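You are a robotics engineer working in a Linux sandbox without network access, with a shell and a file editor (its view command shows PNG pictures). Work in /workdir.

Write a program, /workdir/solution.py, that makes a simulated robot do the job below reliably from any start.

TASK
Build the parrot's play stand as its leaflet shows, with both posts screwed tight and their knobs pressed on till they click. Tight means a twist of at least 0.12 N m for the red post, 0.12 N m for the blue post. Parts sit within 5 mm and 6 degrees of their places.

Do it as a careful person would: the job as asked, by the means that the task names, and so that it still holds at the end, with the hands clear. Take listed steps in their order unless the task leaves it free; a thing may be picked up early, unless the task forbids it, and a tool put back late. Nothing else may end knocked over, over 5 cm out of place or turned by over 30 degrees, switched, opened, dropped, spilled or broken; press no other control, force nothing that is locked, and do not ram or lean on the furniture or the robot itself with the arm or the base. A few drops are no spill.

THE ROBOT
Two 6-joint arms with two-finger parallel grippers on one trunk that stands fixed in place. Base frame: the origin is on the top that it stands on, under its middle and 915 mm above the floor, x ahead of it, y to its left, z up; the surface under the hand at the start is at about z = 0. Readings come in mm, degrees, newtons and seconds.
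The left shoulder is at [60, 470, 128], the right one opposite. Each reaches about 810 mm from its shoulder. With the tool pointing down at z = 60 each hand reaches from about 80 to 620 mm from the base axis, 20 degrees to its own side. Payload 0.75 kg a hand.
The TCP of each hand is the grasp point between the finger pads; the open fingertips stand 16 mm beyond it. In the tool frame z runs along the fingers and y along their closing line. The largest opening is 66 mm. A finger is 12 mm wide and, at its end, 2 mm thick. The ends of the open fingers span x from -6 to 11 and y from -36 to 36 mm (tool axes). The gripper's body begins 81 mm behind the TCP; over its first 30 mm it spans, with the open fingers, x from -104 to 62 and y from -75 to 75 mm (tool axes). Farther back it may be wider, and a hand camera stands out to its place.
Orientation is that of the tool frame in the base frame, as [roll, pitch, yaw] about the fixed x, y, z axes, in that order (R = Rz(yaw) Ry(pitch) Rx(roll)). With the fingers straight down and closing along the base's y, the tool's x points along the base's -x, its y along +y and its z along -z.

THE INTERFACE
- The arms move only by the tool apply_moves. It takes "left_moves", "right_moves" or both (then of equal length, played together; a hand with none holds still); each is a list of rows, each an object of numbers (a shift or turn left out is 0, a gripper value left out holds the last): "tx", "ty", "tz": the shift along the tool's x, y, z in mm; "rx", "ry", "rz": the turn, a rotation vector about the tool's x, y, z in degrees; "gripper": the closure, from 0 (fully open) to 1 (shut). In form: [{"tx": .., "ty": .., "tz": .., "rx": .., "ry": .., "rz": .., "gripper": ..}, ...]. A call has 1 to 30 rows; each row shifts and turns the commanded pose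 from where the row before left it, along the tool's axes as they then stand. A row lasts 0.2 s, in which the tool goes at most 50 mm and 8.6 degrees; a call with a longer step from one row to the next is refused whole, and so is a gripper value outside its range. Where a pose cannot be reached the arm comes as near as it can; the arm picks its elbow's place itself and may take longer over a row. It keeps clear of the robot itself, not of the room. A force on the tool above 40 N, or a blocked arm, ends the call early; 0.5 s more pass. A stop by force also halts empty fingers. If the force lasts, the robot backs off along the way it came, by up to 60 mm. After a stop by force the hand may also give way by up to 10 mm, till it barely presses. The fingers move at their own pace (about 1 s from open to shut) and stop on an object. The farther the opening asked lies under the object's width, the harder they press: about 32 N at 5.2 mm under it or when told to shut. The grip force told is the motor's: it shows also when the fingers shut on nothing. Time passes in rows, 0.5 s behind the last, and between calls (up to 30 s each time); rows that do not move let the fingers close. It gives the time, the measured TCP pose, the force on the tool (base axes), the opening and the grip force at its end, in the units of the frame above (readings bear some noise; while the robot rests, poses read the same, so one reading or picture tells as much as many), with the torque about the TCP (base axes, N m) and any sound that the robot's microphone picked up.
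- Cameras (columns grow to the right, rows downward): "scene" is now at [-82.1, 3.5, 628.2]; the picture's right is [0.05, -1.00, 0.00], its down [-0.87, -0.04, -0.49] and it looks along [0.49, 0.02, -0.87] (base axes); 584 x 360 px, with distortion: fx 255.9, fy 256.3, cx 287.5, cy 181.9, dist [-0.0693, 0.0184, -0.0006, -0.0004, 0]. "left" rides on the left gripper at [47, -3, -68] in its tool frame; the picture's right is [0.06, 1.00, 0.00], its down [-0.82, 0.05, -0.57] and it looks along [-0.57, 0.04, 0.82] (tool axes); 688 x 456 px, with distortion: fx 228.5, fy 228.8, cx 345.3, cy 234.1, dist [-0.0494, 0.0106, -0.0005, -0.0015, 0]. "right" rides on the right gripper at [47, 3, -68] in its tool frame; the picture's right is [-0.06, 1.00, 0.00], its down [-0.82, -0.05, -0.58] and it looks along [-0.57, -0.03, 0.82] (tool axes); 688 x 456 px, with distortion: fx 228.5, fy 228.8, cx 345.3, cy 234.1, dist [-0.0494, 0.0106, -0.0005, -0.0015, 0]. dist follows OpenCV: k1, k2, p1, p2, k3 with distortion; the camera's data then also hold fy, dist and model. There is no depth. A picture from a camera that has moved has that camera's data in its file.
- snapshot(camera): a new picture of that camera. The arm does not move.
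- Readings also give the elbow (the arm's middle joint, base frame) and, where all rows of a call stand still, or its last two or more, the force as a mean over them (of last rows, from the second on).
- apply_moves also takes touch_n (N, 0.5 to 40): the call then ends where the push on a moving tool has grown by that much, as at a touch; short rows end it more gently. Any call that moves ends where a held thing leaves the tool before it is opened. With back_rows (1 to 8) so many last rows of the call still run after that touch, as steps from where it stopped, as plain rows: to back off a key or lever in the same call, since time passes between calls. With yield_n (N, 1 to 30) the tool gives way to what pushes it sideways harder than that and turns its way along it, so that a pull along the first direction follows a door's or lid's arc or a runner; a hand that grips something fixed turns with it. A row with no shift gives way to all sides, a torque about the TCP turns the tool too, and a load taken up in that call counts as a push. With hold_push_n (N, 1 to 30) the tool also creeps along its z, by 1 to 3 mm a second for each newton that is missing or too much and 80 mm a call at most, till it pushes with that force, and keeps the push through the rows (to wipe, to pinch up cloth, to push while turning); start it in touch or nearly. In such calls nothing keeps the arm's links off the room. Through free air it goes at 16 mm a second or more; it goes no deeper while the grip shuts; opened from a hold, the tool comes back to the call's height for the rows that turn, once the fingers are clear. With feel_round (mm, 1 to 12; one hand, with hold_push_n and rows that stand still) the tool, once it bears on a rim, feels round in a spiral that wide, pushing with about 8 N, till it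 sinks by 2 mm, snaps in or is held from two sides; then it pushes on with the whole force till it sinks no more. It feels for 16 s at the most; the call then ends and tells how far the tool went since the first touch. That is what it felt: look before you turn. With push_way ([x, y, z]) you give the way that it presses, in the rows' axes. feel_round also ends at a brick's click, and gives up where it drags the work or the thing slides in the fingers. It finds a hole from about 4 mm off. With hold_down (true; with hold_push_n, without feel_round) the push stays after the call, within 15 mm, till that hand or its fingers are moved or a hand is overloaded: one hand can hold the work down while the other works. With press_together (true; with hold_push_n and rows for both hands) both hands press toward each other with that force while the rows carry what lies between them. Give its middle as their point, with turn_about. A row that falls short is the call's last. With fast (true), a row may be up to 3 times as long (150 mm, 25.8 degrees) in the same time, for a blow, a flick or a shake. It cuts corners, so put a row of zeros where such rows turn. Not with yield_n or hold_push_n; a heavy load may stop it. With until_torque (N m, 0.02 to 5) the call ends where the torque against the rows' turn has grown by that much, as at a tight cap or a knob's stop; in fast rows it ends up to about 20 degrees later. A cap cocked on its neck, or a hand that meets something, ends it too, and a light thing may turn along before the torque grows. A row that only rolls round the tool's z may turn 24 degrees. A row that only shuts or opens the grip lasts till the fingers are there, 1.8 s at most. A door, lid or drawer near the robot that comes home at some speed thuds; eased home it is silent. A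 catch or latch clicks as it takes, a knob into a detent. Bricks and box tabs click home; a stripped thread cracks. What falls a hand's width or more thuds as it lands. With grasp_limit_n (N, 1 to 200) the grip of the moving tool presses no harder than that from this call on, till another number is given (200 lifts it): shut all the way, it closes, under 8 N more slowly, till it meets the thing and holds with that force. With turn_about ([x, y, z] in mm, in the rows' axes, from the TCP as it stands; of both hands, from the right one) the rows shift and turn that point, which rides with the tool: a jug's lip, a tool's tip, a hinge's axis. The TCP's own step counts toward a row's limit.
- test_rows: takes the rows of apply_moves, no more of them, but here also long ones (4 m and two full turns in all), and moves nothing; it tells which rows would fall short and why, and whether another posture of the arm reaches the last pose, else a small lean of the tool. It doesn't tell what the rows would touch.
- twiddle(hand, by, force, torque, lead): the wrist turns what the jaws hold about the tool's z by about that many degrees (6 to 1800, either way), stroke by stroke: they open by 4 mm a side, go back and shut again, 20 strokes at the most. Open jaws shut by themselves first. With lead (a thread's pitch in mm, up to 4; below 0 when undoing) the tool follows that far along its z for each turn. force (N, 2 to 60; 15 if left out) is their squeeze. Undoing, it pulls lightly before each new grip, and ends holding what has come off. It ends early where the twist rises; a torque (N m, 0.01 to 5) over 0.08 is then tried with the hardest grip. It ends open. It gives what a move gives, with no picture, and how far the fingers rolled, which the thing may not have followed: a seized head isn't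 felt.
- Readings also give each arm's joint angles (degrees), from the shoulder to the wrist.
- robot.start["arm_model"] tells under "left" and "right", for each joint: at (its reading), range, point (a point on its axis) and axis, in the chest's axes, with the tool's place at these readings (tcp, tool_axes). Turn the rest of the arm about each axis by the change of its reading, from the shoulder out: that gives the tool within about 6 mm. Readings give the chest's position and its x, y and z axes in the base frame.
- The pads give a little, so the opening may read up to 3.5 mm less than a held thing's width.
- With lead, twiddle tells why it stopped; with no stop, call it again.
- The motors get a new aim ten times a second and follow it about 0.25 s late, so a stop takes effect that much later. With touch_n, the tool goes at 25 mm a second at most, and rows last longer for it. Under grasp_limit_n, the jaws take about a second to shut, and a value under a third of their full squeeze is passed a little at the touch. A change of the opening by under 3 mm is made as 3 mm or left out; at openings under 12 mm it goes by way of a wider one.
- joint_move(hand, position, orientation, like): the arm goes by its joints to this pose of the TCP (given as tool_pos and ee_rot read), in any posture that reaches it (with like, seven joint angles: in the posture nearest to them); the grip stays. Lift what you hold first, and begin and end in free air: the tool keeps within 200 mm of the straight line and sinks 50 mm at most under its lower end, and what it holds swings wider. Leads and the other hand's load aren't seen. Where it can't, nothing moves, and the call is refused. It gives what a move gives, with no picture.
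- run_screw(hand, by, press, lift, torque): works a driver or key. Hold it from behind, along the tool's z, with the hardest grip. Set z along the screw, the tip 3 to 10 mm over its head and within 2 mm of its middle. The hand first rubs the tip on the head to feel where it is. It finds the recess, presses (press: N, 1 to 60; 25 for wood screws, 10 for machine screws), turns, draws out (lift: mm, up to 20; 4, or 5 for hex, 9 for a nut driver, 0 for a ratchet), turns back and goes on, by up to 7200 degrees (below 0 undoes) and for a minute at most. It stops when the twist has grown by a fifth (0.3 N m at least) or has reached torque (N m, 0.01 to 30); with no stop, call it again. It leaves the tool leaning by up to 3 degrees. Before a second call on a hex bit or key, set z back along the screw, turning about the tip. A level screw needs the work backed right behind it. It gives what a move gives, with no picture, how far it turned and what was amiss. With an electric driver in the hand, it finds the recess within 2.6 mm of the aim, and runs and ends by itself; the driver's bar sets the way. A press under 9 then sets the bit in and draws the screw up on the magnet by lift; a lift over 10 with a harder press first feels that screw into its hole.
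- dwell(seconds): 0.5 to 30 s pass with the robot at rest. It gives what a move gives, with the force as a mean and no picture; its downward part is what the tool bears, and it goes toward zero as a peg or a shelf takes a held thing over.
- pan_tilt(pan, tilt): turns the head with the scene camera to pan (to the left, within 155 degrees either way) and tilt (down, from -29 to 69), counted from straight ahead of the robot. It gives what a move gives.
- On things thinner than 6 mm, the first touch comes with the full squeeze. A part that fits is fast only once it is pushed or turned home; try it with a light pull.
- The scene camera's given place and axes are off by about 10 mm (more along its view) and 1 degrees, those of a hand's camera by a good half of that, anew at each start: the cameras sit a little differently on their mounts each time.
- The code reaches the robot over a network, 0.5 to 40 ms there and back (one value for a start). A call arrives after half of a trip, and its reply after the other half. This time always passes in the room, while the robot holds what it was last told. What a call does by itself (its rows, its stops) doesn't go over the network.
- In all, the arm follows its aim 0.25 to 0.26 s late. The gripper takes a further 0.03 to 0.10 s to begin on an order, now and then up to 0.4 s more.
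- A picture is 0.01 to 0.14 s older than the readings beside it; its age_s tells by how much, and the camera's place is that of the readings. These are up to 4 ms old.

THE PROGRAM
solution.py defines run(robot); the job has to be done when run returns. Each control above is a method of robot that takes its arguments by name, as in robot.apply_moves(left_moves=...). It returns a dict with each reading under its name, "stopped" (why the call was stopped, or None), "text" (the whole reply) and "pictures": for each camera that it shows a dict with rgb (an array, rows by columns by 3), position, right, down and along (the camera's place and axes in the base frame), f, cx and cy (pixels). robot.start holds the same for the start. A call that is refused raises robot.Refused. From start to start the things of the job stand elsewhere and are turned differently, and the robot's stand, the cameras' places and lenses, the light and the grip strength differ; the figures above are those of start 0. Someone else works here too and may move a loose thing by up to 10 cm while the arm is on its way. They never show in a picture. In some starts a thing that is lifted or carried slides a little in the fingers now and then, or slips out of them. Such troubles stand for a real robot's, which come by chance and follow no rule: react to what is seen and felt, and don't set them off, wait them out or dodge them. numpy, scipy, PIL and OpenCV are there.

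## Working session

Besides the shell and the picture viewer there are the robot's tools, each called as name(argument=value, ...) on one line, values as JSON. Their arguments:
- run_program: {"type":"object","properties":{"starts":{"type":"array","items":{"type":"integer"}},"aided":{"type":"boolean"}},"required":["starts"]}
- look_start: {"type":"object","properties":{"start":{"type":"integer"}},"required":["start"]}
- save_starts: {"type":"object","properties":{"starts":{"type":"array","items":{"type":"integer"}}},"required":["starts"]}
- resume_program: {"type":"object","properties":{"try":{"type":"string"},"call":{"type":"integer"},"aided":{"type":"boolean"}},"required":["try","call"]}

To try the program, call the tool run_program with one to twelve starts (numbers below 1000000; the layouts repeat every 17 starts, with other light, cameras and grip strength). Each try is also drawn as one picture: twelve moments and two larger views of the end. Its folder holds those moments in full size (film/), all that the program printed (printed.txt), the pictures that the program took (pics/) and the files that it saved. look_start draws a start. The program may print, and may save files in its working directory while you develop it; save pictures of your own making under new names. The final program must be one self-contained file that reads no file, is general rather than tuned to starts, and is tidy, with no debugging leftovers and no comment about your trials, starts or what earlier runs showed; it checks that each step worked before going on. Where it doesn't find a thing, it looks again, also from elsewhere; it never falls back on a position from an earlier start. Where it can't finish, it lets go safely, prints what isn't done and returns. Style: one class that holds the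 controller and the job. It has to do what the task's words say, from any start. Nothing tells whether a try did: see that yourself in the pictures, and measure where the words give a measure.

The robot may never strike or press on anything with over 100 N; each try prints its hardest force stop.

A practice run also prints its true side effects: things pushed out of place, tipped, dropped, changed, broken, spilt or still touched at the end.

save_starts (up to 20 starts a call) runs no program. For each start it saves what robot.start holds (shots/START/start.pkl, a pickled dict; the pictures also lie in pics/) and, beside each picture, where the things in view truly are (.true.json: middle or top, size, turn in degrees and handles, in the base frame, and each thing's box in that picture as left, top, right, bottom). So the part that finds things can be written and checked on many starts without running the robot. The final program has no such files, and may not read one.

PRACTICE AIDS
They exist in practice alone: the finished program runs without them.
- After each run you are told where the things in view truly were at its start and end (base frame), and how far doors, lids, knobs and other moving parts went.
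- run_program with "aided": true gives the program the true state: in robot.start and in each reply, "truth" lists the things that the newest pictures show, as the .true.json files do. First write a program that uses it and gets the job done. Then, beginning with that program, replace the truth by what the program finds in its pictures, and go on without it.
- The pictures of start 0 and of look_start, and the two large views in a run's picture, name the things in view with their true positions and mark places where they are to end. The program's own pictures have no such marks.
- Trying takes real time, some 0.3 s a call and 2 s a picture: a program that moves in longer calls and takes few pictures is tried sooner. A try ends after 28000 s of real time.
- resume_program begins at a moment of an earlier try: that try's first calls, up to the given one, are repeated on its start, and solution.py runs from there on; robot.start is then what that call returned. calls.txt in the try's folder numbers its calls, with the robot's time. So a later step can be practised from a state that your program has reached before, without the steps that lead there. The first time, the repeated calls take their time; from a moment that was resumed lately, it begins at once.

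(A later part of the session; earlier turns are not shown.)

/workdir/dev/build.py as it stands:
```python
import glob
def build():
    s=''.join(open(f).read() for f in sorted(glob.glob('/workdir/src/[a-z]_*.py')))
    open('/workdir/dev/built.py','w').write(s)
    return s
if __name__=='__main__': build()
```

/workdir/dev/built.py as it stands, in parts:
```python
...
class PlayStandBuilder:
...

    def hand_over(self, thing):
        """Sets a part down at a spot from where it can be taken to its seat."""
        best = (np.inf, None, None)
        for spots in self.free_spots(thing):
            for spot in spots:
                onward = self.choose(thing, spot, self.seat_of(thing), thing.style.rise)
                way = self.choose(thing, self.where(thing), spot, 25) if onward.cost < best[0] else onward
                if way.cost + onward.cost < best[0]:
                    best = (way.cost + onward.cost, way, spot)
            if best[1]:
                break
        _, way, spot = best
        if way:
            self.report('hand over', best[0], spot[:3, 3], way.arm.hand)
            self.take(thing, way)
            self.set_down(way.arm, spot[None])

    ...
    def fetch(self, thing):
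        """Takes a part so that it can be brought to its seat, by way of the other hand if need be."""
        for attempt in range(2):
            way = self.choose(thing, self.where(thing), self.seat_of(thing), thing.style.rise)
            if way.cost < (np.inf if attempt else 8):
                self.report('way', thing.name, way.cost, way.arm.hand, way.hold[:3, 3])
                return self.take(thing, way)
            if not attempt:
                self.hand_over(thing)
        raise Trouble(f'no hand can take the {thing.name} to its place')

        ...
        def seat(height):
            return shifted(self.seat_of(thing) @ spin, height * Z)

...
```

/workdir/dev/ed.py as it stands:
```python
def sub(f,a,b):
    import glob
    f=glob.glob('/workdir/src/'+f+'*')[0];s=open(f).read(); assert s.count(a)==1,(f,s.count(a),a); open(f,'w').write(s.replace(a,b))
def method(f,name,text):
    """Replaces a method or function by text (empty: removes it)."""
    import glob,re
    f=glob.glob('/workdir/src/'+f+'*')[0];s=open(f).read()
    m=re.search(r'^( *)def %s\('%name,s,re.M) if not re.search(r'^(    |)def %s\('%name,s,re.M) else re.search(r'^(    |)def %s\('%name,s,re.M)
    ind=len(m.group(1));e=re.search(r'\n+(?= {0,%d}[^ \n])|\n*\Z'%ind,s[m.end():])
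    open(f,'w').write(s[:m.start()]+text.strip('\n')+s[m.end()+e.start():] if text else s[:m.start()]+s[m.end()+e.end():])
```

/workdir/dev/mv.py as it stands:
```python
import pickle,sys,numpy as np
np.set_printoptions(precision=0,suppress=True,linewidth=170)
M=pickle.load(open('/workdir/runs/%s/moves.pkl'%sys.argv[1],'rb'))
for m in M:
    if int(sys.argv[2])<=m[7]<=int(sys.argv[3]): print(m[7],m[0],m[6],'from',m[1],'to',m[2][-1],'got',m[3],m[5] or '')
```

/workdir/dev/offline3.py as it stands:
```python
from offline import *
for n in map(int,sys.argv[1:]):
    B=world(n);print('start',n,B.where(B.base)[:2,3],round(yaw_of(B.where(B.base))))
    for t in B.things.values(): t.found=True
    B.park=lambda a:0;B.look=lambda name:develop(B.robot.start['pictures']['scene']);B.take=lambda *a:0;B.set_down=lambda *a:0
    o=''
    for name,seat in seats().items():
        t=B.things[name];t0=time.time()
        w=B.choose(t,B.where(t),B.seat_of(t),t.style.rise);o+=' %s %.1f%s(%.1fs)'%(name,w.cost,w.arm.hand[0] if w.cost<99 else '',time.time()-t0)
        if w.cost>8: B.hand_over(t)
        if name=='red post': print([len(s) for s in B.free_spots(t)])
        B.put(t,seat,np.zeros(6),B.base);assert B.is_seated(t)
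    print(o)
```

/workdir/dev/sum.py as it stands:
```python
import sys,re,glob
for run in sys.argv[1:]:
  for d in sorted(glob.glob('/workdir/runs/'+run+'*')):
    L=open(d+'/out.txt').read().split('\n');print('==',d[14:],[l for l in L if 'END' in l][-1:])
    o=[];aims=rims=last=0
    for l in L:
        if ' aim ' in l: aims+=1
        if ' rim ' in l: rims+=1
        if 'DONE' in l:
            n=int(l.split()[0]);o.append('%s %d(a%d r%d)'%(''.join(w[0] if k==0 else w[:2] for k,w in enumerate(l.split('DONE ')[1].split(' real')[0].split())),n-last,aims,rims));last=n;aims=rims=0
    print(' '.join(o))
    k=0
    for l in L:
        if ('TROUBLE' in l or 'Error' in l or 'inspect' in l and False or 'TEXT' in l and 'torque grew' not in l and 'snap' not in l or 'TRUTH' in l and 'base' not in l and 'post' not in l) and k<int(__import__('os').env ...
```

```bash
cd /workdir; cat > /tmp/e.py <<'E'
import sys;sys.path.insert(0,'/workdir/dev')
from ed import *
sub('i','''    def hand_over(self, thing):
        """Sets a part down at a spot from where it can be taken to its seat."""
        best = (np.inf, None, None)''','''    def hand_over(self, thing, worth):
        """Sets a part down at a spot from where it can be taken to its seat, if both ways cost less than it is worth."""
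        best = (worth, None, None)''')
sub('i',"self.hand_over(thing)","self.hand_over(thing, way.cost - 2)")
E
python3 /tmp/e.py; python3 dev/build.py; sed -i 's/B.hand_over(t)/B.hand_over(t,w.cost-2)/' dev/offline3.py; for r in runs/0[0-3]* runs/04[01]*; do rm -rf $r/lk $r/pics $r/ov; done; du -sh runs; cat solution.py
```

```text
3.5G	runs
import sys; sys.path.insert(0,'/workdir/dev')
from hooks import *
def run(robot):
    B=Dev(robot);B.limit=1100;B.most_troubles=4
    B.guarded(B.run)
```

run_program(starts=[6,18,19,20,21,23,25,26,27,28], aided=true)

```text
start 6: the program ran to its end; ended at 905 s after 721 calls; force stops 0; side effects: none; picture: runs/043_start6/film.png
truly, at the start (base frame, mm): play stand base middle [267.0, -90.0, 18.0], turned -90.0 degrees; ladder side middle [354.0, -366.0, 72.0], turned 17.0 degrees; ladder side middle [411.0, -349.0, 72.0], turned 17.0 degrees; ladder rung middle [243.0, -344.0, 12.0], turned -73.0 degrees; ladder rung middle [260.0, -401.0, 12.0], turned -73.0 degrees; ladder rung middle [278.0, -459.0, 12.0], turned -73.0 degrees; ladder rung middle [295.0, -516.0, 12.0], turned -73.0 degrees; treat cup middle [159.0, 308.0, 22.0], turned -91.0 degrees; treat cup middle [158.0, 218.0, 22.0], turned -91.0 degrees; yellow chew ring middle [427.0, -469.0, 13.0], turned -73.0 degrees; green chew ring middle [241.0, 182.0, 13.0], turned -91.0 degrees; perch middle [245.0, 120.0, 14.0], turned -1.0 degrees; red post middle [332.0, 306.0, 111.0], turned -91.0 degrees; red knob middle [244.0, 317.0, 18.0], turned -91.0 degrees; blue post middle [331.0, 231.0, 111.0], turned -91.0 degrees; blue knob middle [244.0, 255.0, 18.0], turned -91.0 degrees
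truly, at the end (base frame, mm): play stand base middle [266.0, -89.0, 18.0], turned -90.0 degrees; ladder side middle [236.0, -134.0, 77.0], turned -90.0 degrees; ladder side middle [236.0, -44.0, 77.0], turned -90.0 degrees; ladder rung middle [183.0, -90.0, 52.0], turned 0.0 degrees; ladder rung middle [219.0, -89.0, 80.0], turned 0.0 degrees; ladder rung middle [253.0, -89.0, 108.0], turned 0.0 degrees; ladder rung middle [289.0, -89.0, 136.0], turned 0.0 degrees; treat cup middle [211.0, -190.0, 43.0], turned -137.0 degrees; treat cup middle [211.0, 11.0, 43.0], turned -91.0 degrees; yellow chew ring middle [337.0, 20.0, 34.0], turned -103.0 degrees; green chew ring middle [339.0, -195.0, 34.0], turned 156.0 degrees; perch middle [338.0, -88.0, 195.0], turned 90.0 degrees; red post middle [337.0, 20.0, 115.0], turned -55.0 degrees; red knob middle [337.0, 20.0, 218.0], turned -106.0 degrees; blue post middle [338.0, -196.0, 115.0], turned -100.0 degrees; blue knob middle [338.0, -196.0, 218.0], turned -151.0 degrees
The play stand is built.

start 18: the program ran to its end; ended at 400 s after 299 calls; force stops 0; side effects: gym tray perch is still touched; picture: runs/043_start18/film.png
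truly, at the start (base frame, mm): play stand base middle [267.0, -90.0, 18.0], turned -90.0 degrees; ladder side middle [362.0, -366.0, 72.0], turned 8.0 degrees; ladder side middle [421.0, -357.0, 72.0], turned 8.0 degrees; ladder rung middle [255.0, -327.0, 12.0], turned -82.0 degrees; ladder rung middle [264.0, -387.0, 12.0], turned -82.0 degrees; ladder rung middle [273.0, -446.0, 12.0], turned -82.0 degrees; ladder rung middle [281.0, -505.0, 12.0], turned -82.0 degrees; treat cup middle [182.0, 324.0, 22.0], turned -91.0 degrees; treat cup middle [179.0, 234.0, 22.0], turned -91.0 degrees; yellow chew ring middle [419.0, -479.0, 13.0], turned -82.0 degrees; green chew ring middle [262.0, 197.0, 13.0], turned -91.0 degrees; perch middle [265.0, 134.0, 14.0], turned -1.0 degrees; red post middle [354.0, 319.0, 111.0], turned -91.0 degrees; red knob middle [267.0, 332.0, 18.0], turned -91.0 degrees; blue post middle [353.0, 244.0, 111.0], turned -91.0 degrees; blue knob middle [265.0, 270.0, 18.0], turned -91.0 degrees
truly, at the end (base frame, mm): play stand base middle [265.0, -88.0, 18.0], turned -91.0 degrees; ladder side middle [362.0, -366.0, 72.0], turned 8.0 degrees; ladder side middle [421.0, -357.0, 72.0], turned 8.0 degrees; ladder rung middle [255.0, -327.0, 12.0], turned -82.0 degrees; ladder rung middle [264.0, -387.0, 12.0], turned -82.0 degrees; ladder rung middle [273.0, -446.0, 12.0], turned -82.0 degrees; ladder rung middle [281.0, -505.0, 12.0], turned -82.0 degrees; treat cup middle [181.0, 323.0, 22.0], turned -91.0 degrees; treat cup middle [179.0, 233.0, 22.0], turned -91.0 degrees; yellow chew ring middle [338.0, 20.0, 34.0], turned -110.0 degrees; green chew ring middle [336.0, -196.0, 34.0], turned 134.0 degrees; perch middle [265.0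, 134.0, 14.0], turned -1.0 degrees; red post middle [338.0, 19.0, 115.0], turned -34.0 degrees; red knob middle [267.0, 331.0, 18.0], turned -91.0 degrees; blue post middle [336.0, -197.0, 115.0], turned 148.0 degrees; blue knob middle [265.0, 269.0, 18.0], turned -91.0 degrees
untimeError('trouble limit')
                           ^^^^^^^^^^^^^^^^^^^^^^^^^^^^^^^^^^^
RuntimeError: trouble limit

start 19: the program ran to its end; ended at 128 s after 57 calls; force stops 0; side effects: none; picture: runs/043_start19/film.png
truly, at the start (base frame, mm): play stand base middle [267.0, -90.0, 18.0], turned -90.0 degrees; ladder side middle [358.0, -378.0, 72.0], turned 4.0 degrees; ladder side middle [418.0, -373.0, 72.0], turned 4.0 degrees; ladder rung middle [254.0, -332.0, 12.0], turned -86.0 degrees; ladder rung middle [259.0, -391.0, 12.0], turned -86.0 degrees; ladder rung middle [264.0, -451.0, 12.0], turned -86.0 degrees; ladder rung middle [268.0, -511.0, 12.0], turned -86.0 degrees; treat cup middle [168.0, 288.0, 22.0], turned -86.0 degrees; treat cup middle [174.0, 199.0, 22.0], turned -86.0 degrees; yellow chew ring middle [408.0, -494.0, 13.0], turned -86.0 degrees; green chew ring middle [259.0, 169.0, 13.0], turned -86.0 degrees; perch middle [268.0, 107.0, 14.0], turned 4.0 degrees; red post middle [341.0, 299.0, 111.0], turned -86.0 degrees; red knob middle [253.0, 304.0, 18.0], turned -86.0 degrees; blue post middle [346.0, 224.0, 111.0], turned -86.0 degrees; blue knob middle [256.0, 242.0, 18.0], turned -86.0 degrees
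truly, at the end (base frame, mm): play stand base middle [267.0, -90.0, 18.0], turned -90.0 degrees; ladder side middle [358.0, -378.0, 72.0], turned 4.0 degrees; ladder side middle [418.0, -373.0, 72.0], turned 4.0 degrees; ladder rung middle [254.0, -332.0, 12.0], turned -86.0 degrees; ladder rung middle [259.0, -391.0, 12.0], turned -86.0 degrees; ladder rung middle [264.0, -451.0, 12.0], turned -86.0 degrees; ladder rung middle [268.0, -511.0, 12.0], turned -86.0 degrees; treat cup middle [168.0, 288.0, 22.0], turned -86.0 degrees; treat cup middle [174.0, 199.0, 22.0], turned -86.0 degrees; yellow chew ring middle [408.0, -494.0, 13.0], turned -86.0 degrees; green chew ring middle [259.0, 169.0, 13.0], turned -86.0 degrees; perch middle [268.0, 107.0, 14.0], turned 4.0 degrees; red post middle [341.0, 299.0, 111.0], turned -86.0 degrees; red knob middle [253.0, 304.0, 18.0], turned -86.0 degrees; blue post middle [346.0, 224.0, 111.0], turned -86.0 degrees; blue knob middle [256.0, 242.0, 18.0], turned -86.0 degrees
Giving up: the side 2 is nowhere to be seen
Not done: red post, blue post, yellow ring, green ring, perch, red knob, blue knob, side 1, side 2, rung 1, rung 2, rung 3, rung 4, cup 1, cup 2

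start 20: the program ran to its end; ended at 869 s after 656 calls; force stops 0; side effects: none; picture: runs/043_start20/film.png
truly, at the start (base frame, mm): play stand base middle [268.0, -88.0, 18.0], turned -90.0 degrees; ladder side middle [348.0, -375.0, 72.0], turned 2.0 degrees; ladder side middle [408.0, -373.0, 72.0], turned 2.0 degrees; ladder rung middle [247.0, -324.0, 12.0], turned -88.0 degrees; ladder rung middle [248.0, -384.0, 12.0], turned -88.0 degrees; ladder rung middle [250.0, -444.0, 12.0], turned -88.0 degrees; ladder rung middle [252.0, -504.0, 12.0], turned -88.0 degrees; treat cup middle [177.0, 322.0, 22.0], turned -97.0 degrees; treat cup middle [166.0, 233.0, 22.0], turned -97.0 degrees; yellow chew ring middle [392.0, -493.0, 13.0], turned -88.0 degrees; green chew ring middle [244.0, 188.0, 13.0], turned -97.0 degrees; perch middle [241.0, 126.0, 14.0], turned -7.0 degrees; red post middle [349.0, 301.0, 111.0], turned -97.0 degrees; red knob middle [263.0, 321.0, 18.0], turned -97.0 degrees; blue post middle [340.0, 226.0, 111.0], turned -97.0 degrees; blue knob middle [255.0, 260.0, 18.0], turned -97.0 degrees
truly, at the end (base frame, mm): play stand base middle [264.0, -83.0, 18.0], turned -89.0 degrees; ladder side middle [233.0, -38.0, 77.0], turned -89.0 degrees; ladder side middle [235.0, -129.0, 77.0], turned -89.0 degrees; ladder rung middle [181.0, -85.0, 53.0], turned 1.0 degrees; ladder rung middle [287.0, -82.0, 136.0], turned 1.0 degrees; ladder rung middle [252.0, -82.0, 108.0], turned 1.0 degrees; ladder rung middle [216.0, -84.0, 81.0], turned 1.0 degrees; treat cup middle [208.0, 17.0, 43.0], turned -140.0 degrees; treat cup middle [211.0, -185.0, 43.0], turned -66.0 degrees; yellow chew ring middle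 [333.0, 26.0, 34.0], turned -129.0 degrees; green chew ring middle [338.0, -190.0, 34.0], turned 126.0 degrees; perch middle [336.0, -81.0, 195.0], turned -89.0 degrees; red post middle [334.0, 26.0, 115.0], turned -26.0 degrees; red knob middle [334.0, 26.0, 218.0], turned -128.0 degrees; blue post middle [338.0, -190.0, 115.0], turned -111.0 degrees; blue knob middle [338.0, -190.0, 218.0], turned -145.0 degrees
truly, parts that move: second island drawer slides from 0 (shut) to 400 (open) mm: 0 at the start, 0 to 0 on the way, 0 at the end
The play stand is built.

start 21: the program ran to its end; ended at 1017 s after 843 calls; force stops 0; side effects: none; picture: runs/043_start21/film.png
truly, at the start (base frame, mm): play stand base middle [238.0, -112.0, 18.0], turned -3.0 degrees; ladder side middle [349.0, -360.0, 72.0], turned 6.0 degrees; ladder side middle [408.0, -354.0, 72.0], turned 6.0 degrees; ladder rung middle [244.0, -316.0, 12.0], turned -84.0 degrees; ladder rung middle [250.0, -375.0, 12.0], turned -84.0 degrees; ladder rung middle [256.0, -435.0, 12.0], turned -84.0 degrees; ladder rung middle [261.0, -495.0, 12.0], turned -84.0 degrees; treat cup middle [183.0, 290.0, 22.0], turned -89.0 degrees; treat cup middle [185.0, 200.0, 22.0], turned -89.0 degrees; yellow chew ring middle [400.0, -475.0, 13.0], turned -84.0 degrees; green chew ring middle [269.0, 167.0, 13.0], turned -89.0 degrees; perch middle [275.0, 105.0, 14.0], turned 1.0 degrees; red post middle [356.0, 294.0, 111.0], turned -89.0 degrees; red knob middle [268.0, 302.0, 18.0], turned -89.0 degrees; blue post middle [358.0, 219.0, 111.0], turned -89.0 degrees; blue knob middle [269.0, 240.0, 18.0], turned -89.0 degrees
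truly, at the end (base frame, mm): play stand base middle [198.0, -127.0, 18.0], turned 0.0 degrees; ladder side middle [152.0, -157.0, 77.0], turned 0.0 degrees; ladder side middle [243.0, -157.0, 77.0], turned 0.0 degrees; ladder rung middle [197.0, -209.0, 52.0], turned -90.0 degrees; ladder rung middle [196.0, -174.0, 80.0], turned -90.0 degrees; ladder rung middle [196.0, -139.0, 108.0], turned -90.0 degrees; ladder rung middle [196.0, -104.0, 136.0], turned -90.0 degrees; treat cup middle [95.0, -182.0, 43.0], turned -10.0 degrees; treat cup middle [300.0, -181.0, 48.0], turned -28.0 degrees; yellow chew ring middle [90.0, -54.0, 34.0], turned -22.0 degrees; green chew ring middle [307.0, -55.0, 34.0], turned -72.0 degrees; perch middle [198.0, -55.0, 195.0], turned 0.0 degrees; red post middle [90.0, -55.0, 115.0], turned -72.0 degrees; red knob middle [90.0, -55.0, 218.0], turned -149.0 degrees; blue post middle [306.0, -55.0, 115.0], turned -92.0 degrees; blue knob middle [306.0, -55.0, 218.0], turned 31.0 degrees
The play stand is built.

start 23: the program ran to its end; ended at 888 s after 672 calls; force stops 0; side effects: none; picture: runs/043_start23/film.png
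truly, at the start (base frame, mm): play stand base middle [267.0, -90.0, 18.0], turned -90.0 degrees; ladder side middle [354.0, -366.0, 72.0], turned 17.0 degrees; ladder side middle [411.0, -349.0, 72.0], turned 17.0 degrees; ladder rung middle [243.0, -344.0, 12.0], turned -73.0 degrees; ladder rung middle [260.0, -401.0, 12.0], turned -73.0 degrees; ladder rung middle [278.0, -459.0, 12.0], turned -73.0 degrees; ladder rung middle [295.0, -516.0, 12.0], turned -73.0 degrees; treat cup middle [159.0, 308.0, 22.0], turned -91.0 degrees; treat cup middle [158.0, 218.0, 22.0], turned -91.0 degrees; yellow chew ring middle [427.0, -469.0, 13.0], turned -73.0 degrees; green chew ring middle [241.0, 182.0, 13.0], turned -91.0 degrees; perch middle [245.0, 120.0, 14.0], turned -1.0 degrees; red post middle [332.0, 306.0, 111.0], turned -91.0 degrees; red knob middle [244.0, 317.0, 18.0], turned -91.0 degrees; blue post middle [331.0, 231.0, 111.0], turned -91.0 degrees; blue knob middle [244.0, 255.0, 18.0], turned -91.0 degrees
truly, at the end (base frame, mm): play stand base middle [263.0, -89.0, 18.0], turned -90.0 degrees; ladder side middle [233.0, -44.0, 77.0], turned -90.0 degrees; ladder side middle [233.0, -134.0, 77.0], turned -90.0 degrees; ladder rung middle [180.0, -88.0, 52.0], turned 0.0 degrees; ladder rung middle [286.0, -88.0, 136.0], turned 0.0 degrees; ladder rung middle [216.0, -90.0, 80.0], turned 0.0 degrees; ladder rung middle [251.0, -88.0, 108.0], turned 0.0 degrees; treat cup middle [208.0, 12.0, 43.0], turned -124.0 degrees; treat cup middle [209.0, -191.0, 43.0], turned -104.0 degrees; yellow chew ring middle [335.0, 20.0, 34.0], turned -104.0 degrees; green chew ring middle [336.0, -195.0, 34.0], turned 134.0 degrees; perch middle [335.0,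 -88.0, 195.0], turned -90.0 degrees; red post middle [335.0, 20.0, 115.0], turned -36.0 degrees; red knob middle [335.0, 20.0, 218.0], turned -105.0 degrees; blue post middle [335.0, -196.0, 115.0], turned -107.0 degrees; blue knob middle [335.0, -196.0, 218.0], turned -152.0 degrees
The play stand is built.

start 25: the program ran to its end; ended at 917 s after 714 calls; force stops 0; side effects: none; picture: runs/043_start25/film.png
truly, at the start (base frame, mm): play stand base middle [267.0, -90.0, 18.0], turned -90.0 degrees; ladder side middle [350.0, -372.0, 72.0], turned 4.0 degrees; ladder side middle [410.0, -368.0, 72.0], turned 4.0 degrees; ladder rung middle [246.0, -325.0, 12.0], turned -86.0 degrees; ladder rung middle [250.0, -385.0, 12.0], turned -86.0 degrees; ladder rung middle [254.0, -445.0, 12.0], turned -86.0 degrees; ladder rung middle [258.0, -504.0, 12.0], turned -86.0 degrees; treat cup middle [173.0, 318.0, 22.0], turned -85.0 degrees; treat cup middle [180.0, 228.0, 22.0], turned -85.0 degrees; yellow chew ring middle [397.0, -489.0, 13.0], turned -86.0 degrees; green chew ring middle [265.0, 200.0, 13.0], turned -85.0 degrees; perch middle [275.0, 138.0, 14.0], turned 5.0 degrees; red post middle [345.0, 332.0, 111.0], turned -85.0 degrees; red knob middle [256.0, 335.0, 18.0], turned -85.0 degrees; blue post middle [351.0, 257.0, 111.0], turned -85.0 degrees; blue knob middle [261.0, 273.0, 18.0], turned -85.0 degrees
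truly, at the end (base frame, mm): play stand base middle [263.0, -91.0, 18.0], turned -92.0 degrees; ladder side middle [232.0, -135.0, 77.0], turned -92.0 degrees; ladder side middle [234.0, -45.0, 77.0], turned -92.0 degrees; ladder rung middle [180.0, -89.0, 52.0], turned -1.0 degrees; ladder rung middle [286.0, -92.0, 136.0], turned -1.0 degrees; ladder rung middle [216.0, -90.0, 80.0], turned -2.0 degrees; ladder rung middle [251.0, -91.0, 108.0], turned -2.0 degrees; treat cup middle [205.0, -190.0, 43.0], turned -132.0 degrees; treat cup middle [210.0, 11.0, 43.0], turned -102.0 degrees; yellow chew ring middle [338.0, 15.0, 34.0], turned -131.0 degrees; green chew ring middle [331.0, -202.0, 34.0], turned 138.0 degrees; perch middle [334.0, -94.0, 195.0], turned 88.0 degrees; red post middle [338.0, 15.0, 115.0], turned -23.0 degrees; red knob middle [338.0, 15.0, 218.0], turned -117.0 degrees; blue post middle [332.0, -201.0, 115.0], turned 151.0 degrees; blue knob middle [332.0, -201.0, 218.0], turned -150.0 degrees
truly, parts that move: second island drawer slides from 0 (shut) to 400 (open) mm: 0 at the start, 0 to 0 on the way, 0 at the end
The play stand is built.

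start 26: the program ran to its end; ended at 169 s after 109 calls; force stops 0; side effects: none; picture: runs/043_start26/film.png
truly, at the start (base frame, mm): play stand base middle [267.0, -90.0, 18.0], turned -90.0 degrees; ladder side middle [342.0, -345.0, 72.0], turned -1.0 degrees; ladder side middle [402.0, -347.0, 72.0], turned -1.0 degrees; ladder rung middle [244.0, -289.0, 12.0], turned -91.0 degrees; ladder rung middle [242.0, -349.0, 12.0], turned -91.0 degrees; ladder rung middle [241.0, -409.0, 12.0], turned -91.0 degrees; ladder rung middle [239.0, -469.0, 12.0], turned -91.0 degrees; treat cup middle [172.0, 305.0, 22.0], turned -90.0 degrees; treat cup middle [172.0, 215.0, 22.0], turned -90.0 degrees; yellow chew ring middle [379.0, -466.0, 13.0], turned -91.0 degrees; green chew ring middle [255.0, 180.0, 13.0], turned -90.0 degrees; perch middle [260.0, 118.0, 14.0], turned 0.0 degrees; red post middle [345.0, 306.0, 111.0], turned -90.0 degrees; red knob middle [257.0, 315.0, 18.0], turned -90.0 degrees; blue post middle [345.0, 231.0, 111.0], turned -90.0 degrees; blue knob middle [257.0, 253.0, 18.0], turned -90.0 degrees
truly, at the end (base frame, mm): play stand base middle [277.0, -103.0, 18.0], turned -94.0 degrees; ladder side middle [342.0, -346.0, 72.0], turned -1.0 degrees; ladder side middle [402.0, -347.0, 72.0], turned -1.0 degrees; ladder rung middle [244.0, -289.0, 12.0], turned -91.0 degrees; ladder rung middle [242.0, -349.0, 12.0], turned -91.0 degrees; ladder rung middle [241.0, -409.0, 12.0], turned -91.0 degrees; ladder rung middle [239.0, -469.0, 12.0], turned -91.0 degrees; treat cup middle [172.0, 305.0, 22.0], turned -90.0 degrees; treat cup middle [172.0, 215.0, 22.0], turned -90.0 degrees; yellow chew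 ring middle [379.0, -467.0, 13.0], turned -91.0 degrees; green chew ring middle [255.0, 180.0, 13.0], turned -90.0 degrees; perch middle [260.0, 118.0, 14.0], turned 0.0 degrees; red post middle [357.0, -1.0, 115.0], turned -31.0 degrees; red knob middle [257.0, 315.0, 18.0], turned -90.0 degrees; blue post middle [345.0, 231.0, 111.0], turned -90.0 degrees; blue knob middle [257.0, 253.0, 18.0], turned -90.0 degrees
untimeError('trouble limit')
                           ^^^^^^^^^^^^^^^^^^^^^^^^^^^^^^^^^^^
RuntimeError: trouble limit

start 27: the program ran to its end; ended at 946 s after 704 calls; force stops 0; side effects: none; picture: runs/043_start27/film.png
truly, at the start (base frame, mm): play stand base middle [261.0, -89.0, 18.0], turned -89.0 degrees; ladder side middle [364.0, -372.0, 72.0], turned -7.0 degrees; ladder side middle [424.0, -380.0, 72.0], turned -7.0 degrees; ladder rung middle [272.0, -306.0, 12.0], turned -97.0 degrees; ladder rung middle [264.0, -365.0, 12.0], turned -97.0 degrees; ladder rung middle [257.0, -425.0, 12.0], turned -97.0 degrees; ladder rung middle [249.0, -484.0, 12.0], turned -97.0 degrees; treat cup middle [190.0, 316.0, 22.0], turned -97.0 degrees; treat cup middle [179.0, 226.0, 22.0], turned -97.0 degrees; yellow chew ring middle [389.0, -496.0, 13.0], turned -97.0 degrees; green chew ring middle [257.0, 181.0, 13.0], turned -97.0 degrees; perch middle [254.0, 119.0, 14.0], turned -7.0 degrees; red post middle [362.0, 294.0, 111.0], turned -97.0 degrees; red knob middle [276.0, 315.0, 18.0], turned -97.0 degrees; blue post middle [353.0, 220.0, 111.0], turned -97.0 degrees; blue knob middle [268.0, 254.0, 18.0], turned -97.0 degrees
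truly, at the end (base frame, mm): play stand base middle [258.0, -86.0, 18.0], turned -90.0 degrees; ladder side middle [228.0, -41.0, 77.0], turned -90.0 degrees; ladder side middle [229.0, -132.0, 77.0], turned -90.0 degrees; ladder rung middle [176.0, -87.0, 52.0], turned 1.0 degrees; ladder rung middle [211.0, -87.0, 80.0], turned 1.0 degrees; ladder rung middle [281.0, -86.0, 136.0], turned 0.0 degrees; ladder rung middle [246.0, -87.0, 108.0], turned 1.0 degrees; treat cup middle [204.0, -188.0, 43.0], turned -154.0 degrees; treat cup middle [203.0, 14.0, 43.0], turned -114.0 degrees; yellow chew ring middle [329.0, 22.0, 34.0], turned -110.0 degrees; green chew ring middle [331.0, -193.0, 34.0], turned 124.0 degrees; perch middle [330.0, -86.0, 195.0], turned -90.0 degrees; red post middle [329.0, 22.0, 115.0], turned -77.0 degrees; red knob middle [329.0, 22.0, 218.0], turned -129.0 degrees; blue post middle [331.0, -194.0, 115.0], turned -104.0 degrees; blue knob middle [331.0, -194.0, 218.0], turned -155.0 degrees
The play stand is built.

start 28: the program ran to its end; ended at 871 s after 669 calls; force stops 0; side effects: none; picture: runs/043_start28/film.png
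truly, at the start (base frame, mm): play stand base middle [267.0, -91.0, 18.0], turned -89.0 degrees; ladder side middle [355.0, -372.0, 72.0], turned 4.0 degrees; ladder side middle [415.0, -368.0, 72.0], turned 4.0 degrees; ladder rung middle [252.0, -326.0, 12.0], turned -86.0 degrees; ladder rung middle [256.0, -386.0, 12.0], turned -86.0 degrees; ladder rung middle [261.0, -446.0, 12.0], turned -86.0 degrees; ladder rung middle [265.0, -505.0, 12.0], turned -86.0 degrees; treat cup middle [197.0, 327.0, 22.0], turned -93.0 degrees; treat cup middle [193.0, 237.0, 22.0], turned -93.0 degrees; yellow chew ring middle [404.0, -489.0, 13.0], turned -86.0 degrees; green chew ring middle [275.0, 199.0, 13.0], turned -93.0 degrees; perch middle [277.0, 136.0, 14.0], turned -3.0 degrees; red post middle [370.0, 319.0, 111.0], turned -93.0 degrees; red knob middle [283.0, 333.0, 18.0], turned -93.0 degrees; blue post middle [367.0, 244.0, 111.0], turned -93.0 degrees; blue knob middle [280.0, 271.0, 18.0], turned -93.0 degrees
truly, at the end (base frame, mm): play stand base middle [264.0, -90.0, 18.0], turned -89.0 degrees; ladder side middle [234.0, -136.0, 77.0], turned -89.0 degrees; ladder side middle [233.0, -46.0, 77.0], turned -89.0 degrees; ladder rung middle [181.0, -91.0, 52.0], turned 1.0 degrees; ladder rung middle [286.0, -91.0, 136.0], turned 1.0 degrees; ladder rung middle [216.0, -91.0, 80.0], turned 1.0 degrees; ladder rung middle [251.0, -91.0, 108.0], turned 1.0 degrees; treat cup middle [209.0, -192.0, 43.0], turned -149.0 degrees; treat cup middle [208.0, 10.0, 43.0], turned -106.0 degrees; yellow chew ring middle [335.0, 18.0, 34.0], turned -127.0 degrees; green chew ring middle [338.0, -197.0, 34.0], turned -165.0 degrees; perch middle [335.0, -90.0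, 195.0], turned 91.0 degrees; red post middle [334.0, 18.0, 115.0], turned -43.0 degrees; red knob middle [334.0, 18.0, 218.0], turned -123.0 degrees; blue post middle [337.0, -198.0, 115.0], turned 147.0 degrees; blue knob middle [337.0, -198.0, 218.0], turned -135.0 degrees
The play stand is built.
```

```bash
cd /workdir; K=8 python3 dev/sum.py 043 | cut -c1-200
```

```text
== 043_start18 [' 299   400 END real 632']
rpo 106(a3 r2) bpo 74(a3 r2) yri 50(a4 r4) gri 51(a5 r3)
  27    51    TEXT apply_moves left hand out of reach, approached as far as the arm can: row 7 (row 7: the arm can't take that pose from this posture;
  28    54 TROUBLE a pose is out of reach
  31    56    TEXT apply_moves left hand out of reach, approached as far as the arm can: row 5 (row 5: the arm can't take that pose from this posture;
  32    60 TROUBLE a pose is out of reach
  39    73 TROUBLE there is no room to put the red post down
 299   400 TROUBLE the left hand does not get where it should
    if s.most_troubles<=0: raise RuntimeError('trouble limit')
RuntimeError: trouble limit
== 043_start19 ['  57   128 END real 144']

== 043_start20 [' 656   869 END real 1402']
rpo 87(a2 r2) bpo 71(a3 r2) yri 48(a4 r4) gri 59(a9 r3) p 44(a6 r2) rkn 40(a2 r2) bkn 64(a4 r2) s1 55(a4 r9) s2 44(a3 r5) r1 24(a2 r3) r2 23(a2 r3) r3 22(a3 r2) r4 22(a3 r2) c1 21(a2 r2) c2 25(a2 r2)
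== 043_start21 [' 843  1017 END real 1655']
rpo 189(a14 r19) bpo 73(a3 r2) yri 50(a4 r4) gri 48(a4 r3) p 50(a2 r3) rkn 43(a2 r2) bkn 49(a3 r3) s1 79(a11 r9) s2 60(a7 r7) r1 27(a2 r3) r2 22(a2 r2) r3 22(a2 r2) r4 24(a2 r2) c1 50(a2 r2) c2 50(a2 
 174   208    TEXT apply_moves stopped in row 14 (left hand): the held thing left the tool; the commanded pose is now the measured one
 185   222    TEXT apply_moves stopped in row 7 (left hand): the held thing left the tool; the commanded pose is now the measured one
 368   453    TRUTH perch [276. 110.  14.] 1.0 0
 371   456    TEXT apply_moves heard: thud | stopped in row 11 (left hand): the held thing left the tool; the commanded pose is now the measured one
 371   460 TROUBLE the perch has slipped out of the fingers
 463   578    TRUTH blue knob [269. 235.  18.] -88.0 0
 500   622    TRUTH blue knob [305. -55. 218.] 31.0 0
 798   945    TRUTH treat cup [189. 202.  23.] -88.0 2
== 043_start23 [' 672   888 END real 1447']
rpo 89(a2 r2) bpo 74(a2 r2) yri 48(a4 r4) gri 47(a5 r3) p 38(a4 r2) rkn 44(a2 r3) bkn 66(a4 r2) s1 52(a4 r8) s2 35(a4 r2) r1 22(a2 r2) r2 21(a2 r2) r3 30(a3 r3) r4 24(a2 r3) c1 33(a2 r2) c2 42(a4 r6)
 593   774    TRUTH treat cup [227. 274.  22.] -94.0 0
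 594   777 TROUBLE the cup 1 is not where it was
 649   851 TROUBLE the cup 2 does not go all the way down
== 043_start25 [' 714   917 END real 1469']
rpo 99(a4 r2) bpo 78(a3 r3) yri 53(a4 r4) gri 51(a5 r3) p 37(a2 r4) rkn 45(a3 r2) bkn 70(a3 r3) s1 57(a6 r7) s2 47(a5 r4) r1 28(a2 r3) r2 25(a3 r2) r3 21(a1 r3) r4 27(a2 r3) c1 23(a2 r2) c2 46(a2 r2)
 189   262 TROUBLE the right arm finds no clear way
== 043_start26 [' 109   169 END real 250']

  92   141    TEXT apply_moves stopped in row 15 (left hand): the held thing left the tool; the commanded pose is now the measured one
  95   149 TROUBLE the left arm cannot reach
 101   160 TROUBLE no hand can turn the red post
 105   164 TROUBLE no hand can turn the red post
 109   169 TROUBLE no hand can turn the red post
    if s.most_troubles<=0: raise RuntimeError('trouble limit')
RuntimeError: trouble limit
== 043_start27 [' 704   946 END real 1511']
rpo 94(a3 r3) bpo 78(a3 r3) yri 48(a4 r4) gri 49(a5 r3) p 38(a3 r3) rkn 52(a4 r3) bkn 63(a3 r3) s1 74(a6 r13) s2 39(a3 r4) r1 25(a3 r2) r2 22(a3 r2) r3 24(a3 r2) r4 26(a3 r3) c1 23(a2 r3) c2 42(a2 r2)
== 043_start28 [' 669   871 END real 1379']
rpo 96(a3 r2) bpo 70(a2 r2) yri 51(a4 r5) gri 45(a5 r3) p 32(a2 r2) rkn 50(a4 r2) bkn 72(a4 r3) s1 42(a3 r5) s2 42(a3 r5) r1 22(a2 r2) r2 24(a3 r3) r3 23(a3 r2) r4 24(a3 r2) c1 21(a2 r2) c2 48(a2 r2)
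 612   789    TRUTH treat cup [208.  10.  43.] -106.0 0
== 043_start6 [' 721   905 END real 1482']
rpo 98(a3 r2) bpo 106(a6 r10) yri 45(a4 r3) gri 48(a5 r3) p 42(a4 r3) rkn 48(a5 r2) bkn 71(a4 r4) s1 58(a5 r9) s2 41(a3 r5) r1 26(a2 r3) r2 21(a2 r2) r3 20(a2 r2) r4 23(a3 r2) c1 23(a2 r2) c2 44(a2 r2
```

```bash
cd /workdir; cut -c1-170 runs/043_start19/out.txt | head -70 | grep -v "knob\|ring \|post\|rung\|cup\|perch"; awk '$1>=14' runs/043_start19/out.txt | grep cand | head -20 | cut -c1-150
```

```text
   5     8   cand base scene 0.96 [244. -96.   0.] 0.93 254
   7    13   cand base left 0.82 [280. -86.   0.] 0.92 336
   7    13   look left [ 0.43  0.31 -0.04  0.   -0.02 -0.1 ] bb:91/335
   9    16   look left [ 2.5   2.04  0.98  0.31 -0.1  -0.73] bb:90/117
  12    23   cand base right 0.86 [258. -76.   0.] 0.94 343
  12    23   look right [-0.22  0.26  0.19 -0.06 -0.07 -0.03] bb:94/342
  12    23   cand side 1 right 0.56 [ 416. -320.    5.] 0.05 112
  12    23   cand side 1 right 0.56 [ 418. -356.    5.] 0.05 151
  12    23   cand side 1 right 0.55 [ 388. -324.    5.] 0.08 120
  12    23   cand side 2 right 0.56 [ 416. -320.    5.] 0.05 112
  12    23   cand side 2 right 0.56 [ 418. -356.    5.] 0.05 151
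  12    23   cand side 2 right 0.55 [ 388. -324.    5.] 0.08 120
  14    26   look right [-1.81  1.94 -0.12 -0.25  0.04 -0.31] bb:95/388
  14    26   cand side 1 right 0.71 [ 350. -384.    5.] 0.64 107
  14    26   cand side 1 right 0.62 [ 412. -378.    5.] 0.63 120
  14    26   cand side 1 right 0.6 [ 356. -350.    5.] 0.31 79
  14    26   cand side 1 right 0.6 [ 412. -356.    5.] 0.16 120
  14    26   cand side 1 right 0.55 [ 434. -302.    5.] 0.08 93
  14    26   cand side 1 right 0.54 [ 386. -328.    5.] 0.08 97
  14    26   cand side 1 right 0.54 [ 390. -370.    5.] 0.05 116
  14    26   cand side 1 right 0.52 [ 388. -350.    5.] 0.05 108
  14    26   cand side 2 right 0.62 [ 412. -378.    5.] 0.64 115
  14    26   cand side 2 right 0.6 [ 412. -356.    5.] 0.18 114
  14    26   cand side 2 right 0.55 [ 434. -302.    5.] 0.08 82
  17    33   look left [-0.09 -0.09 -0.3  -0.23 -0.02 -0.04] bb:93/398
  20    41   look right [-1.12  0.35 -1.95 -0.16  0.27 -0.1 ] bb:97/389
  22    46   look scene [-1.56 -1.27 -1.35  0.12 -0.18  0.  ] bb:92/253
  22    46   cand side 2 scene 0.62 [ 442.  -338.     2.5] 0.44 46
  22    46   cand side 2 scene 0.61 [ 410.  -374.     2.5] 0.79 57
  24    51   look left [ 0.96  0.92  0.45 -0.28  0.02 -0.07] bb:87/245
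  27    59   look right [ 0.21 -1.25  0.45  0.31 -0.03  0.05] bb:96/371
  30    67   look left [-0.69 -0.16 -0.43  0.09  0.03 -0.05] bb:98/311
  33    74   look right [-0.54  0.16 -0.63  0.07 -0.04  0.  ] bb:95/420
  35    77   look right [ 0.1   0.7   1.25 -0.24  0.05  0.06] bb:94/258
  38    84   look left [ 0.73  0.18 -0.07 -0.09 -0.01  0.16] bb:90/265
  41    91   look right [-0.27  0.27  0.01 -0.04 -0.16  0.01] bb:87/370
  41    91   cand side 2 right 0.58 [ 414.  -354.     2.5] 0.17 112
  41    91   cand side 2 right 0.57 [ 412.  -374.     2.5] 0.66 119
  41    91   cand side 2 right 0.55 [ 346. -370.   26.] 0.33 117
  44    96   look left [-0.64  0.16  1.05  0.06 -0.05 -0.1 ] bb:96/218
  47   104   look right [ 0.9  -2.85 -0.52  0.66  0.55  0.08] bb:86/221
  50   115   look left [ 0.19  4.18 -2.08 -1.24  0.72  0.06] bb:63/211 r2:38/25
  53   122   look right [-0.34  0.98  0.27 -0.06 -0.17 -0.04] bb:92/199
  53   122   cand side 2 right 0.56 [ 358.  -342.     2.5] 0.07 85
  56   126   look left [-0.67 -0.68  1.86  0.15 -0.17 -0.12] bb:87/47
  57   128 END real 144
  14    26   cand side 1 right 0.71 [ 350. -384.    5.] 0.64 107
  14    26   cand side 1 right 0.62 [ 412. -378.    5.] 0.63 120
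  14    26   cand side 1 right 0.6 [ 356. -350.    5.] 0.31 79
  14    26   cand side 1 right 0.6 [ 412. -356.    5.] 0.16 120
  14    26   cand side 1 right 0.55 [ 434. -302.    5.] 0.08 93
  14    26   cand side 1 right 0.54 [ 386. -328.    5.] 0.08 97
  14    26   cand side 1 right 0.54 [ 390. -370.    5.] 0.05 116
  14    26   cand side 1 right 0.52 [ 388. -350.    5.] 0.05 108
  14    26   cand side 2 right 0.62 [ 412. -378.    5.] 0.64 115
  14    26   cand side 2 right 0.6 [ 412. -356.    5.] 0.18 114
  14    26   cand side 2 right 0.55 [ 434. -302.    5.] 0.08 82
  14    26   cand rung 2 right 0.97 [ 264.  -514.    12.3] 0.99 89
  14    26   cand rung 3 right 0.92 [ 256.  -456.    12.3] 0.97 88
  14    26   cand rung 4 right 0.82 [ 250.  -398.    12.3] 0.9 87
  22    46   cand side 2 scene 0.62 [ 442.  -338.     2.5] 0.44 46
  22    46   cand side 2 scene 0.61 [ 410.  -374.     2.5] 0.79 57
  41    91   cand side 2 right 0.58 [ 414.  -354.     2.5] 0.17 112
  41    91   cand side 2 right 0.57 [ 412.  -374.     2.5] 0.66 119
  41    91   cand side 2 right 0.55 [ 346. -370.   26.] 0.33 117
  53   122   cand side 2 right 0.56 [ 358.  -342.     2.5] 0.07 85
```

```bash
cd /workdir; awk '$1>=40 && $1<=109' runs/043_start26/out.txt | grep -v "look " | cut -c1-170; python3 dev/mv.py 043_start26 90 109
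```

```text
  42    60 rim [ 0.07 -0.02  0.07 -0.02  0.09  0.06 -2.73] -2.73
  46    63 left at [ 0.16 -0.3   6.48  0.03  0.13  0.14] 0.87 130.82
  46    63 screw left 1.25 [-34.64 -20.   185.  ]
  49    72   miss [-4.42  6.98 -4.4   6.94 -0.2  -0.23 -0.95] 8.27
  51    74   miss [ 0.02  0.56  0.02  0.56 -0.18 -0.18 -0.82] 0.56
  54    78   miss [ 4.2   6.83  4.2   6.83  0.1  -0.12 -0.62] 8.02
  56    79   miss [-0.15  0.68 -0.15  0.68 -0.42 -0.29  0.1 ] 0.7
  58    81    TRUTH red post [340.  18. 119.] 28.0 0
  58    86 twist 0.1 299.8 0.09 False 5.52
  61    91   miss [-1.09 -1.33 -1.09 -1.33  0.45  0.37 -7.72] 1.72
  63    92   miss [-0.11 -1.3  -0.11 -1.3  -0.46 -0.46  1.85] 1.31
  65    94   miss [ 0.63 -0.47  0.63 -0.47 -0.02 -0.54 -0.69] 0.78
  67   100 twist 0.1 299.4 0.11 False 3.59
  70   106   miss [-0.09  1.11 -0.09  1.11  1.35  0.13 -6.03] 1.11
  72   107   miss [-0.27 -0.93 -0.27 -0.93  0.03 -0.25  1.52] 0.97
  74   113 twist 0.1 299.9 0.12 False 1.89
  75   113    TRUTH red post [337.  21. 116.] 151.0 0
  77   118   miss [ 5.4  -2.24  5.4  -2.24 -0.03 -0.42  5.14] 5.85
  79   119   miss [ 0.49  0.66  0.5   0.65  1.44  1.32 -0.99] 0.82
  81   120   miss [ 0.78  1.01  0.78  1.01 -0.17 -0.01  2.37] 1.28
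  83   122   miss [ 1.31 -1.37  1.31 -1.37 -0.43  0.07 -1.98] 1.89
  85   123    TRUTH play stand base [260. -83.  18.] -86.0 0
  85   123    TRUTH red post [324.  30. 115.] -14.0 0
  85   133 twist 0.1 299.9 0.15 False 0.3
  87   134    TRUTH play stand base [269. -97.  18.] -90.0 0
  87   134    TRUTH red post [341.  11. 115.] 59.0 0
  88   138   miss [-4.57  5.43 -4.57  5.43 -0.58  0.46 -3.5 ] 7.1
  90   139   miss [-0.28 -0.18 -0.28 -0.18  0.06 -0.07  0.57] 0.34
  92   141    TRUTH play stand base [ 277. -103.   18.] -94.0 0
  92   141    TRUTH red post [357.  -1. 115.] -31.0 0
  92   141    TEXT apply_moves stopped in row 15 (left hand): the held thing left the tool; the commanded pose is now the measured one
  92   146 twist 0.1 142.7 -0.04 True -0.58
  95   149   miss [-12.43  12.07 -12.43  12.07   0.97  -0.07   1.19] 17.33
  95   149 TROUBLE the left arm cannot reach
  95   149 CHECKPOINT trouble real 226
 101   160 TROUBLE no hand can turn the red post
 101   160 CHECKPOINT trouble real 238
 105   164 TROUBLE no hand can turn the red post
 105   164 CHECKPOINT trouble real 243
 109   169 TROUBLE no hand can turn the red post
 109   169 CHECKPOINT trouble real 250
 109   169 Traceback (most recent call last):
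 109   169 END real 250
97 left 18 from [-58.  44.  31.   1. 106.  -8.] to [  8. -32. 101.  -0.  93.  -1.] got [  8. -33. 101.  -0.  93.  -0.] 
98 right 13 from [ -9. -33. 101.   3.  93.   3.] to [ 56.   4.  63.   4. 113.  -1.] got [ 56.   5.  63.   4. 113.  -0.] 
100 right 8 from [ 56.   5.  63.   4. 113.  -0.] to [53.  6. 81.  5. 79. -4.] got [53.  6. 81.  5. 79. -4.] 
102 right 8 from [53.  6. 81.  5. 79. -4.] to [ 55.   4.  63.   4. 114.  -1.] got [ 56.   4.  63.   3. 114.  -1.] 
104 right 8 from [ 56.   4.  63.   3. 114.  -1.] to [53.  6. 81.  5. 79. -4.] got [53.  6. 81.  5. 79. -4.] 
106 right 8 from [53.  6. 81.  5. 79. -4.] to [ 55.   4.  63.   4. 113.  -1.] got [ 56.   4.  64.   4. 113.  -1.] 
108 right 8 from [ 56.   4.  64.   4. 113.  -1.] to [53.  6. 81.  5. 79. -4.] got [53.  7. 80.  5. 80. -3.] 
```

```bash
cd /workdir; for r in runs/04[23]_start*; do echo -n "${r#runs/} F=$(grep -m1 'gripped red post' $r/out.txt | awk '{print $7}') : "; grep -E " twist | screw " $r/out.txt | awk '$3=="screw"{printf "\n    %s:",$4} $3=="twist"{printf " [%s %d %s %s %s]",$4,$5,$6,substr($7,1,1),$8}'; echo; done | cut -c1-330
```

```text
042_start17 F=28.6 : 
    right: [0.1 299 0.12 F 5.44] [0.1 299 0.11 F 4.03] [0.1 299 0.12 F 2.19] [0.1 299 0.13 T 0.24]
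    right: [0.1 4 -0.18 T -0.74] [0.17 2 -0.26 T -0.9]
    right: [0.1 299 0.14 F 5.62] [0.1 299 0.07 F 4.08] [0.1 299 0.08 F 2.29] [0.1 193 -0.19 T 0.82] [0.17 2 -0.18 T -0.14]
042_start29 F=33.4 : 
    left: [0.1 299 0.12 F 5.69] [0.1 299 0.11 F 3.89] [0.1 299 0.1 F 2.17] [0.1 177 -0.3 T 0.54] [0.17 5 -0.23 T -0.79]
    left: [0.1 299 0.16 F 5.34] [0.1 299 0.1 F 3.68] [0.1 299 0.1 F 1.81] [0.1 176 -0.29 T -0.12] [0.17 6 -0.31 T -0.43]
042_start3 F=32.8 : 
    left: [0.1 299 0.14 F 4.93] [0.1 299 0.13 F 3.09] [0.1 299 0.15 F 1.67] [0.1 179 -0.31 T -0.03] [0.17 8 -0.16 T -0.53]
    right: [0.1 299 0.1 F 5.74] [0.1 299 0.09 F 4.22] [0.1 300 0.09 F 1.64] [0.1 171 -0.22 T 0.03] [0.17 20 -0.24 T -0.71]
042_start5 F=33.0 : 
    left: [0.1 299 0.1 F 5.23] [0.1 299 0.12 F 3.44] [0.1 299 0.1 F 1.84] [0.1 226 -0.18 T 0.26] [0.17 22 -0.19 T -0.1]
    right: [0.1 299 0.11 F 5.33] [0.1 299 0.11 F 3.53] [0.1 300 0.11 F 1.92] [0.1 180 -0.31 T 0.41] [0.17 27 0.21 F -0.82] [0.13 6 -0.26 T -1.09]
042_start6 F=26.8 : 
042_start7 F=27.8 : 
    left: [0.1 299 0.09 F 4.96] [0.1 299 0.12 F 3.15] [0.1 299 0.11 F 1.6] [0.1 189 -0.3 T -0.2] [0.17 8 -0.21 T -0.59]
    right: [0.1 299 0.1 F 5.26] [0.1 299 0.16 F 4.11] [0.1 299 0.15 F 1.78] [0.1 181 -0.32 T 0.26] [0.17 14 -0.21 T -0.48]
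043_start18 F=32.8 : 
    left: [0.1 299 0.1 F 5.37] [0.1 299 0.06 F 3.47] [0.1 299 0.09 F 1.73] [0.1 179 -0.21 T 0.19] [0.17 2 -0.26 T -0.85]
    right: [0.1 299 0.1 F 5.17] [0.1 299 0.11 F 3.54] [0.1 299 0.12 F 1.95] [0.1 193 -0.28 T 0.05] [0.17 2 -0.25 T -0.67]
043_start19 F= : 
043_start20 F=32.6 : 
    left: [0.1 299 0.11 F 4.99] [0.1 299 0.13 F 3.46] [0.1 299 0.17 F 1.52] [0.1 193 -0.3 T -0.18] [0.17 3 -0.31 T -0.79]
    right: [0.1 299 0.11 F 5.02] [0.1 299 0.09 F 3.49] [0.1 299 0.11 F 1.74] [0.1 170 -0.27 T -0.05] [0.17 14 -0.28 T -0.74]
043_start21 F=33.1 : 
    left: [0.1 299 0.12 F 5.9] [0.1 299 0.11 F 4.93] [0.1 299 0.13 F 3.21] [0.1 299 -0.03 T 1.4] [0.17 23 -0.04 T -0.13]
    right: [0.1 299 0.11 F 5.23] [0.1 298 0.08 F 3.59] [0.1 299 0.13 F 1.9] [0.1 183 -0.27 T -0.07] [0.17 15 -0.22 T -0.77]
043_start23 F=25.3 : 
    left: [0.1 299 0.15 F 4.91] [0.1 299 0.07 F 3.42] [0.1 299 0.1 F 1.95] [0.1 179 -0.3 T 0.0] [0.17 8 -0.23 T -0.75]
    right: [0.1 299 0.1 F 5.31] [0.1 299 0.09 F 3.97] [0.1 299 0.13 F 2.13] [0.1 174 -0.29 T 0.53] [0.17 7 -0.25 T -0.36]
043_start25 F=31.0 : 
    left: [0.1 299 0.13 F 5.01] [0.1 299 0.09 F 3.55] [0.1 299 0.11 F 1.76] [0.1 171 -0.25 T 0.15] [0.17 20 -0.28 T -0.87]
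    right: [0.1 299 0.13 F 5.05] [0.1 299 0.12 F 3.54] [0.1 299 0.09 F 2.14] [0.1 194 -0.25 T 0.17] [0.17 2 -0.25 T -0.89]
043_start26 F=30.1 : 
    left: [0.1 299 0.09 F 5.52] [0.1 299 0.11 F 3.59] [0.1 299 0.12 F 1.89] [0.1 299 0.15 F 0.3] [0.1 142 -0.04 T -0.58]
043_start27 F=25.1 : 
    left: [0.1 299 0.12 F 5.69] [0.1 299 0.05 F 3.45] [0.1 299 0.1 F 1.8] [0.1 177 -0.25 T -0.04] [0.17 7 -0.22 T -1.06]
    right: [0.1 299 0.14 F 5.14] [0.1 299 0.1 F 3.67] [0.1 299 0.14 F 2.1] [0.1 176 -0.27 T 0.39] [0.17 22 -0.23 T -0.5]
043_start28 F=33.2 : 
    left: [0.1 299 0.08 F 4.92] [0.1 299 0.09 F 3.41] [0.1 299 0.1 F 1.41] [0.1 181 -0.28 T 0.12] [0.17 6 -0.3 T -0.49]
    right: [0.1 299 0.13 F 5.35] [0.1 299 0.13 F 3.75] [0.1 299 0.12 F 2.07] [0.1 195 -0.25 T 0.34] [0.17 1 -0.19 T -0.85]
043_start6 F=26.9 : 
    left: [0.1 299 0.13 F 5.04] [0.1 299 0.1 F 3.74] [0.1 299 0.09 F 2.09] [0.1 208 -0.23 T 0.73] [0.17 20 -0.21 T -0.23]
    right: [0.1 298 0.12 F 5.14] [0.1 299 0.14 F 3.69] [0.1 299 0.12 F 2.29] [0.1 185 -0.3 T 0.49] [0.17 7 -0.25 T -0.41]
```

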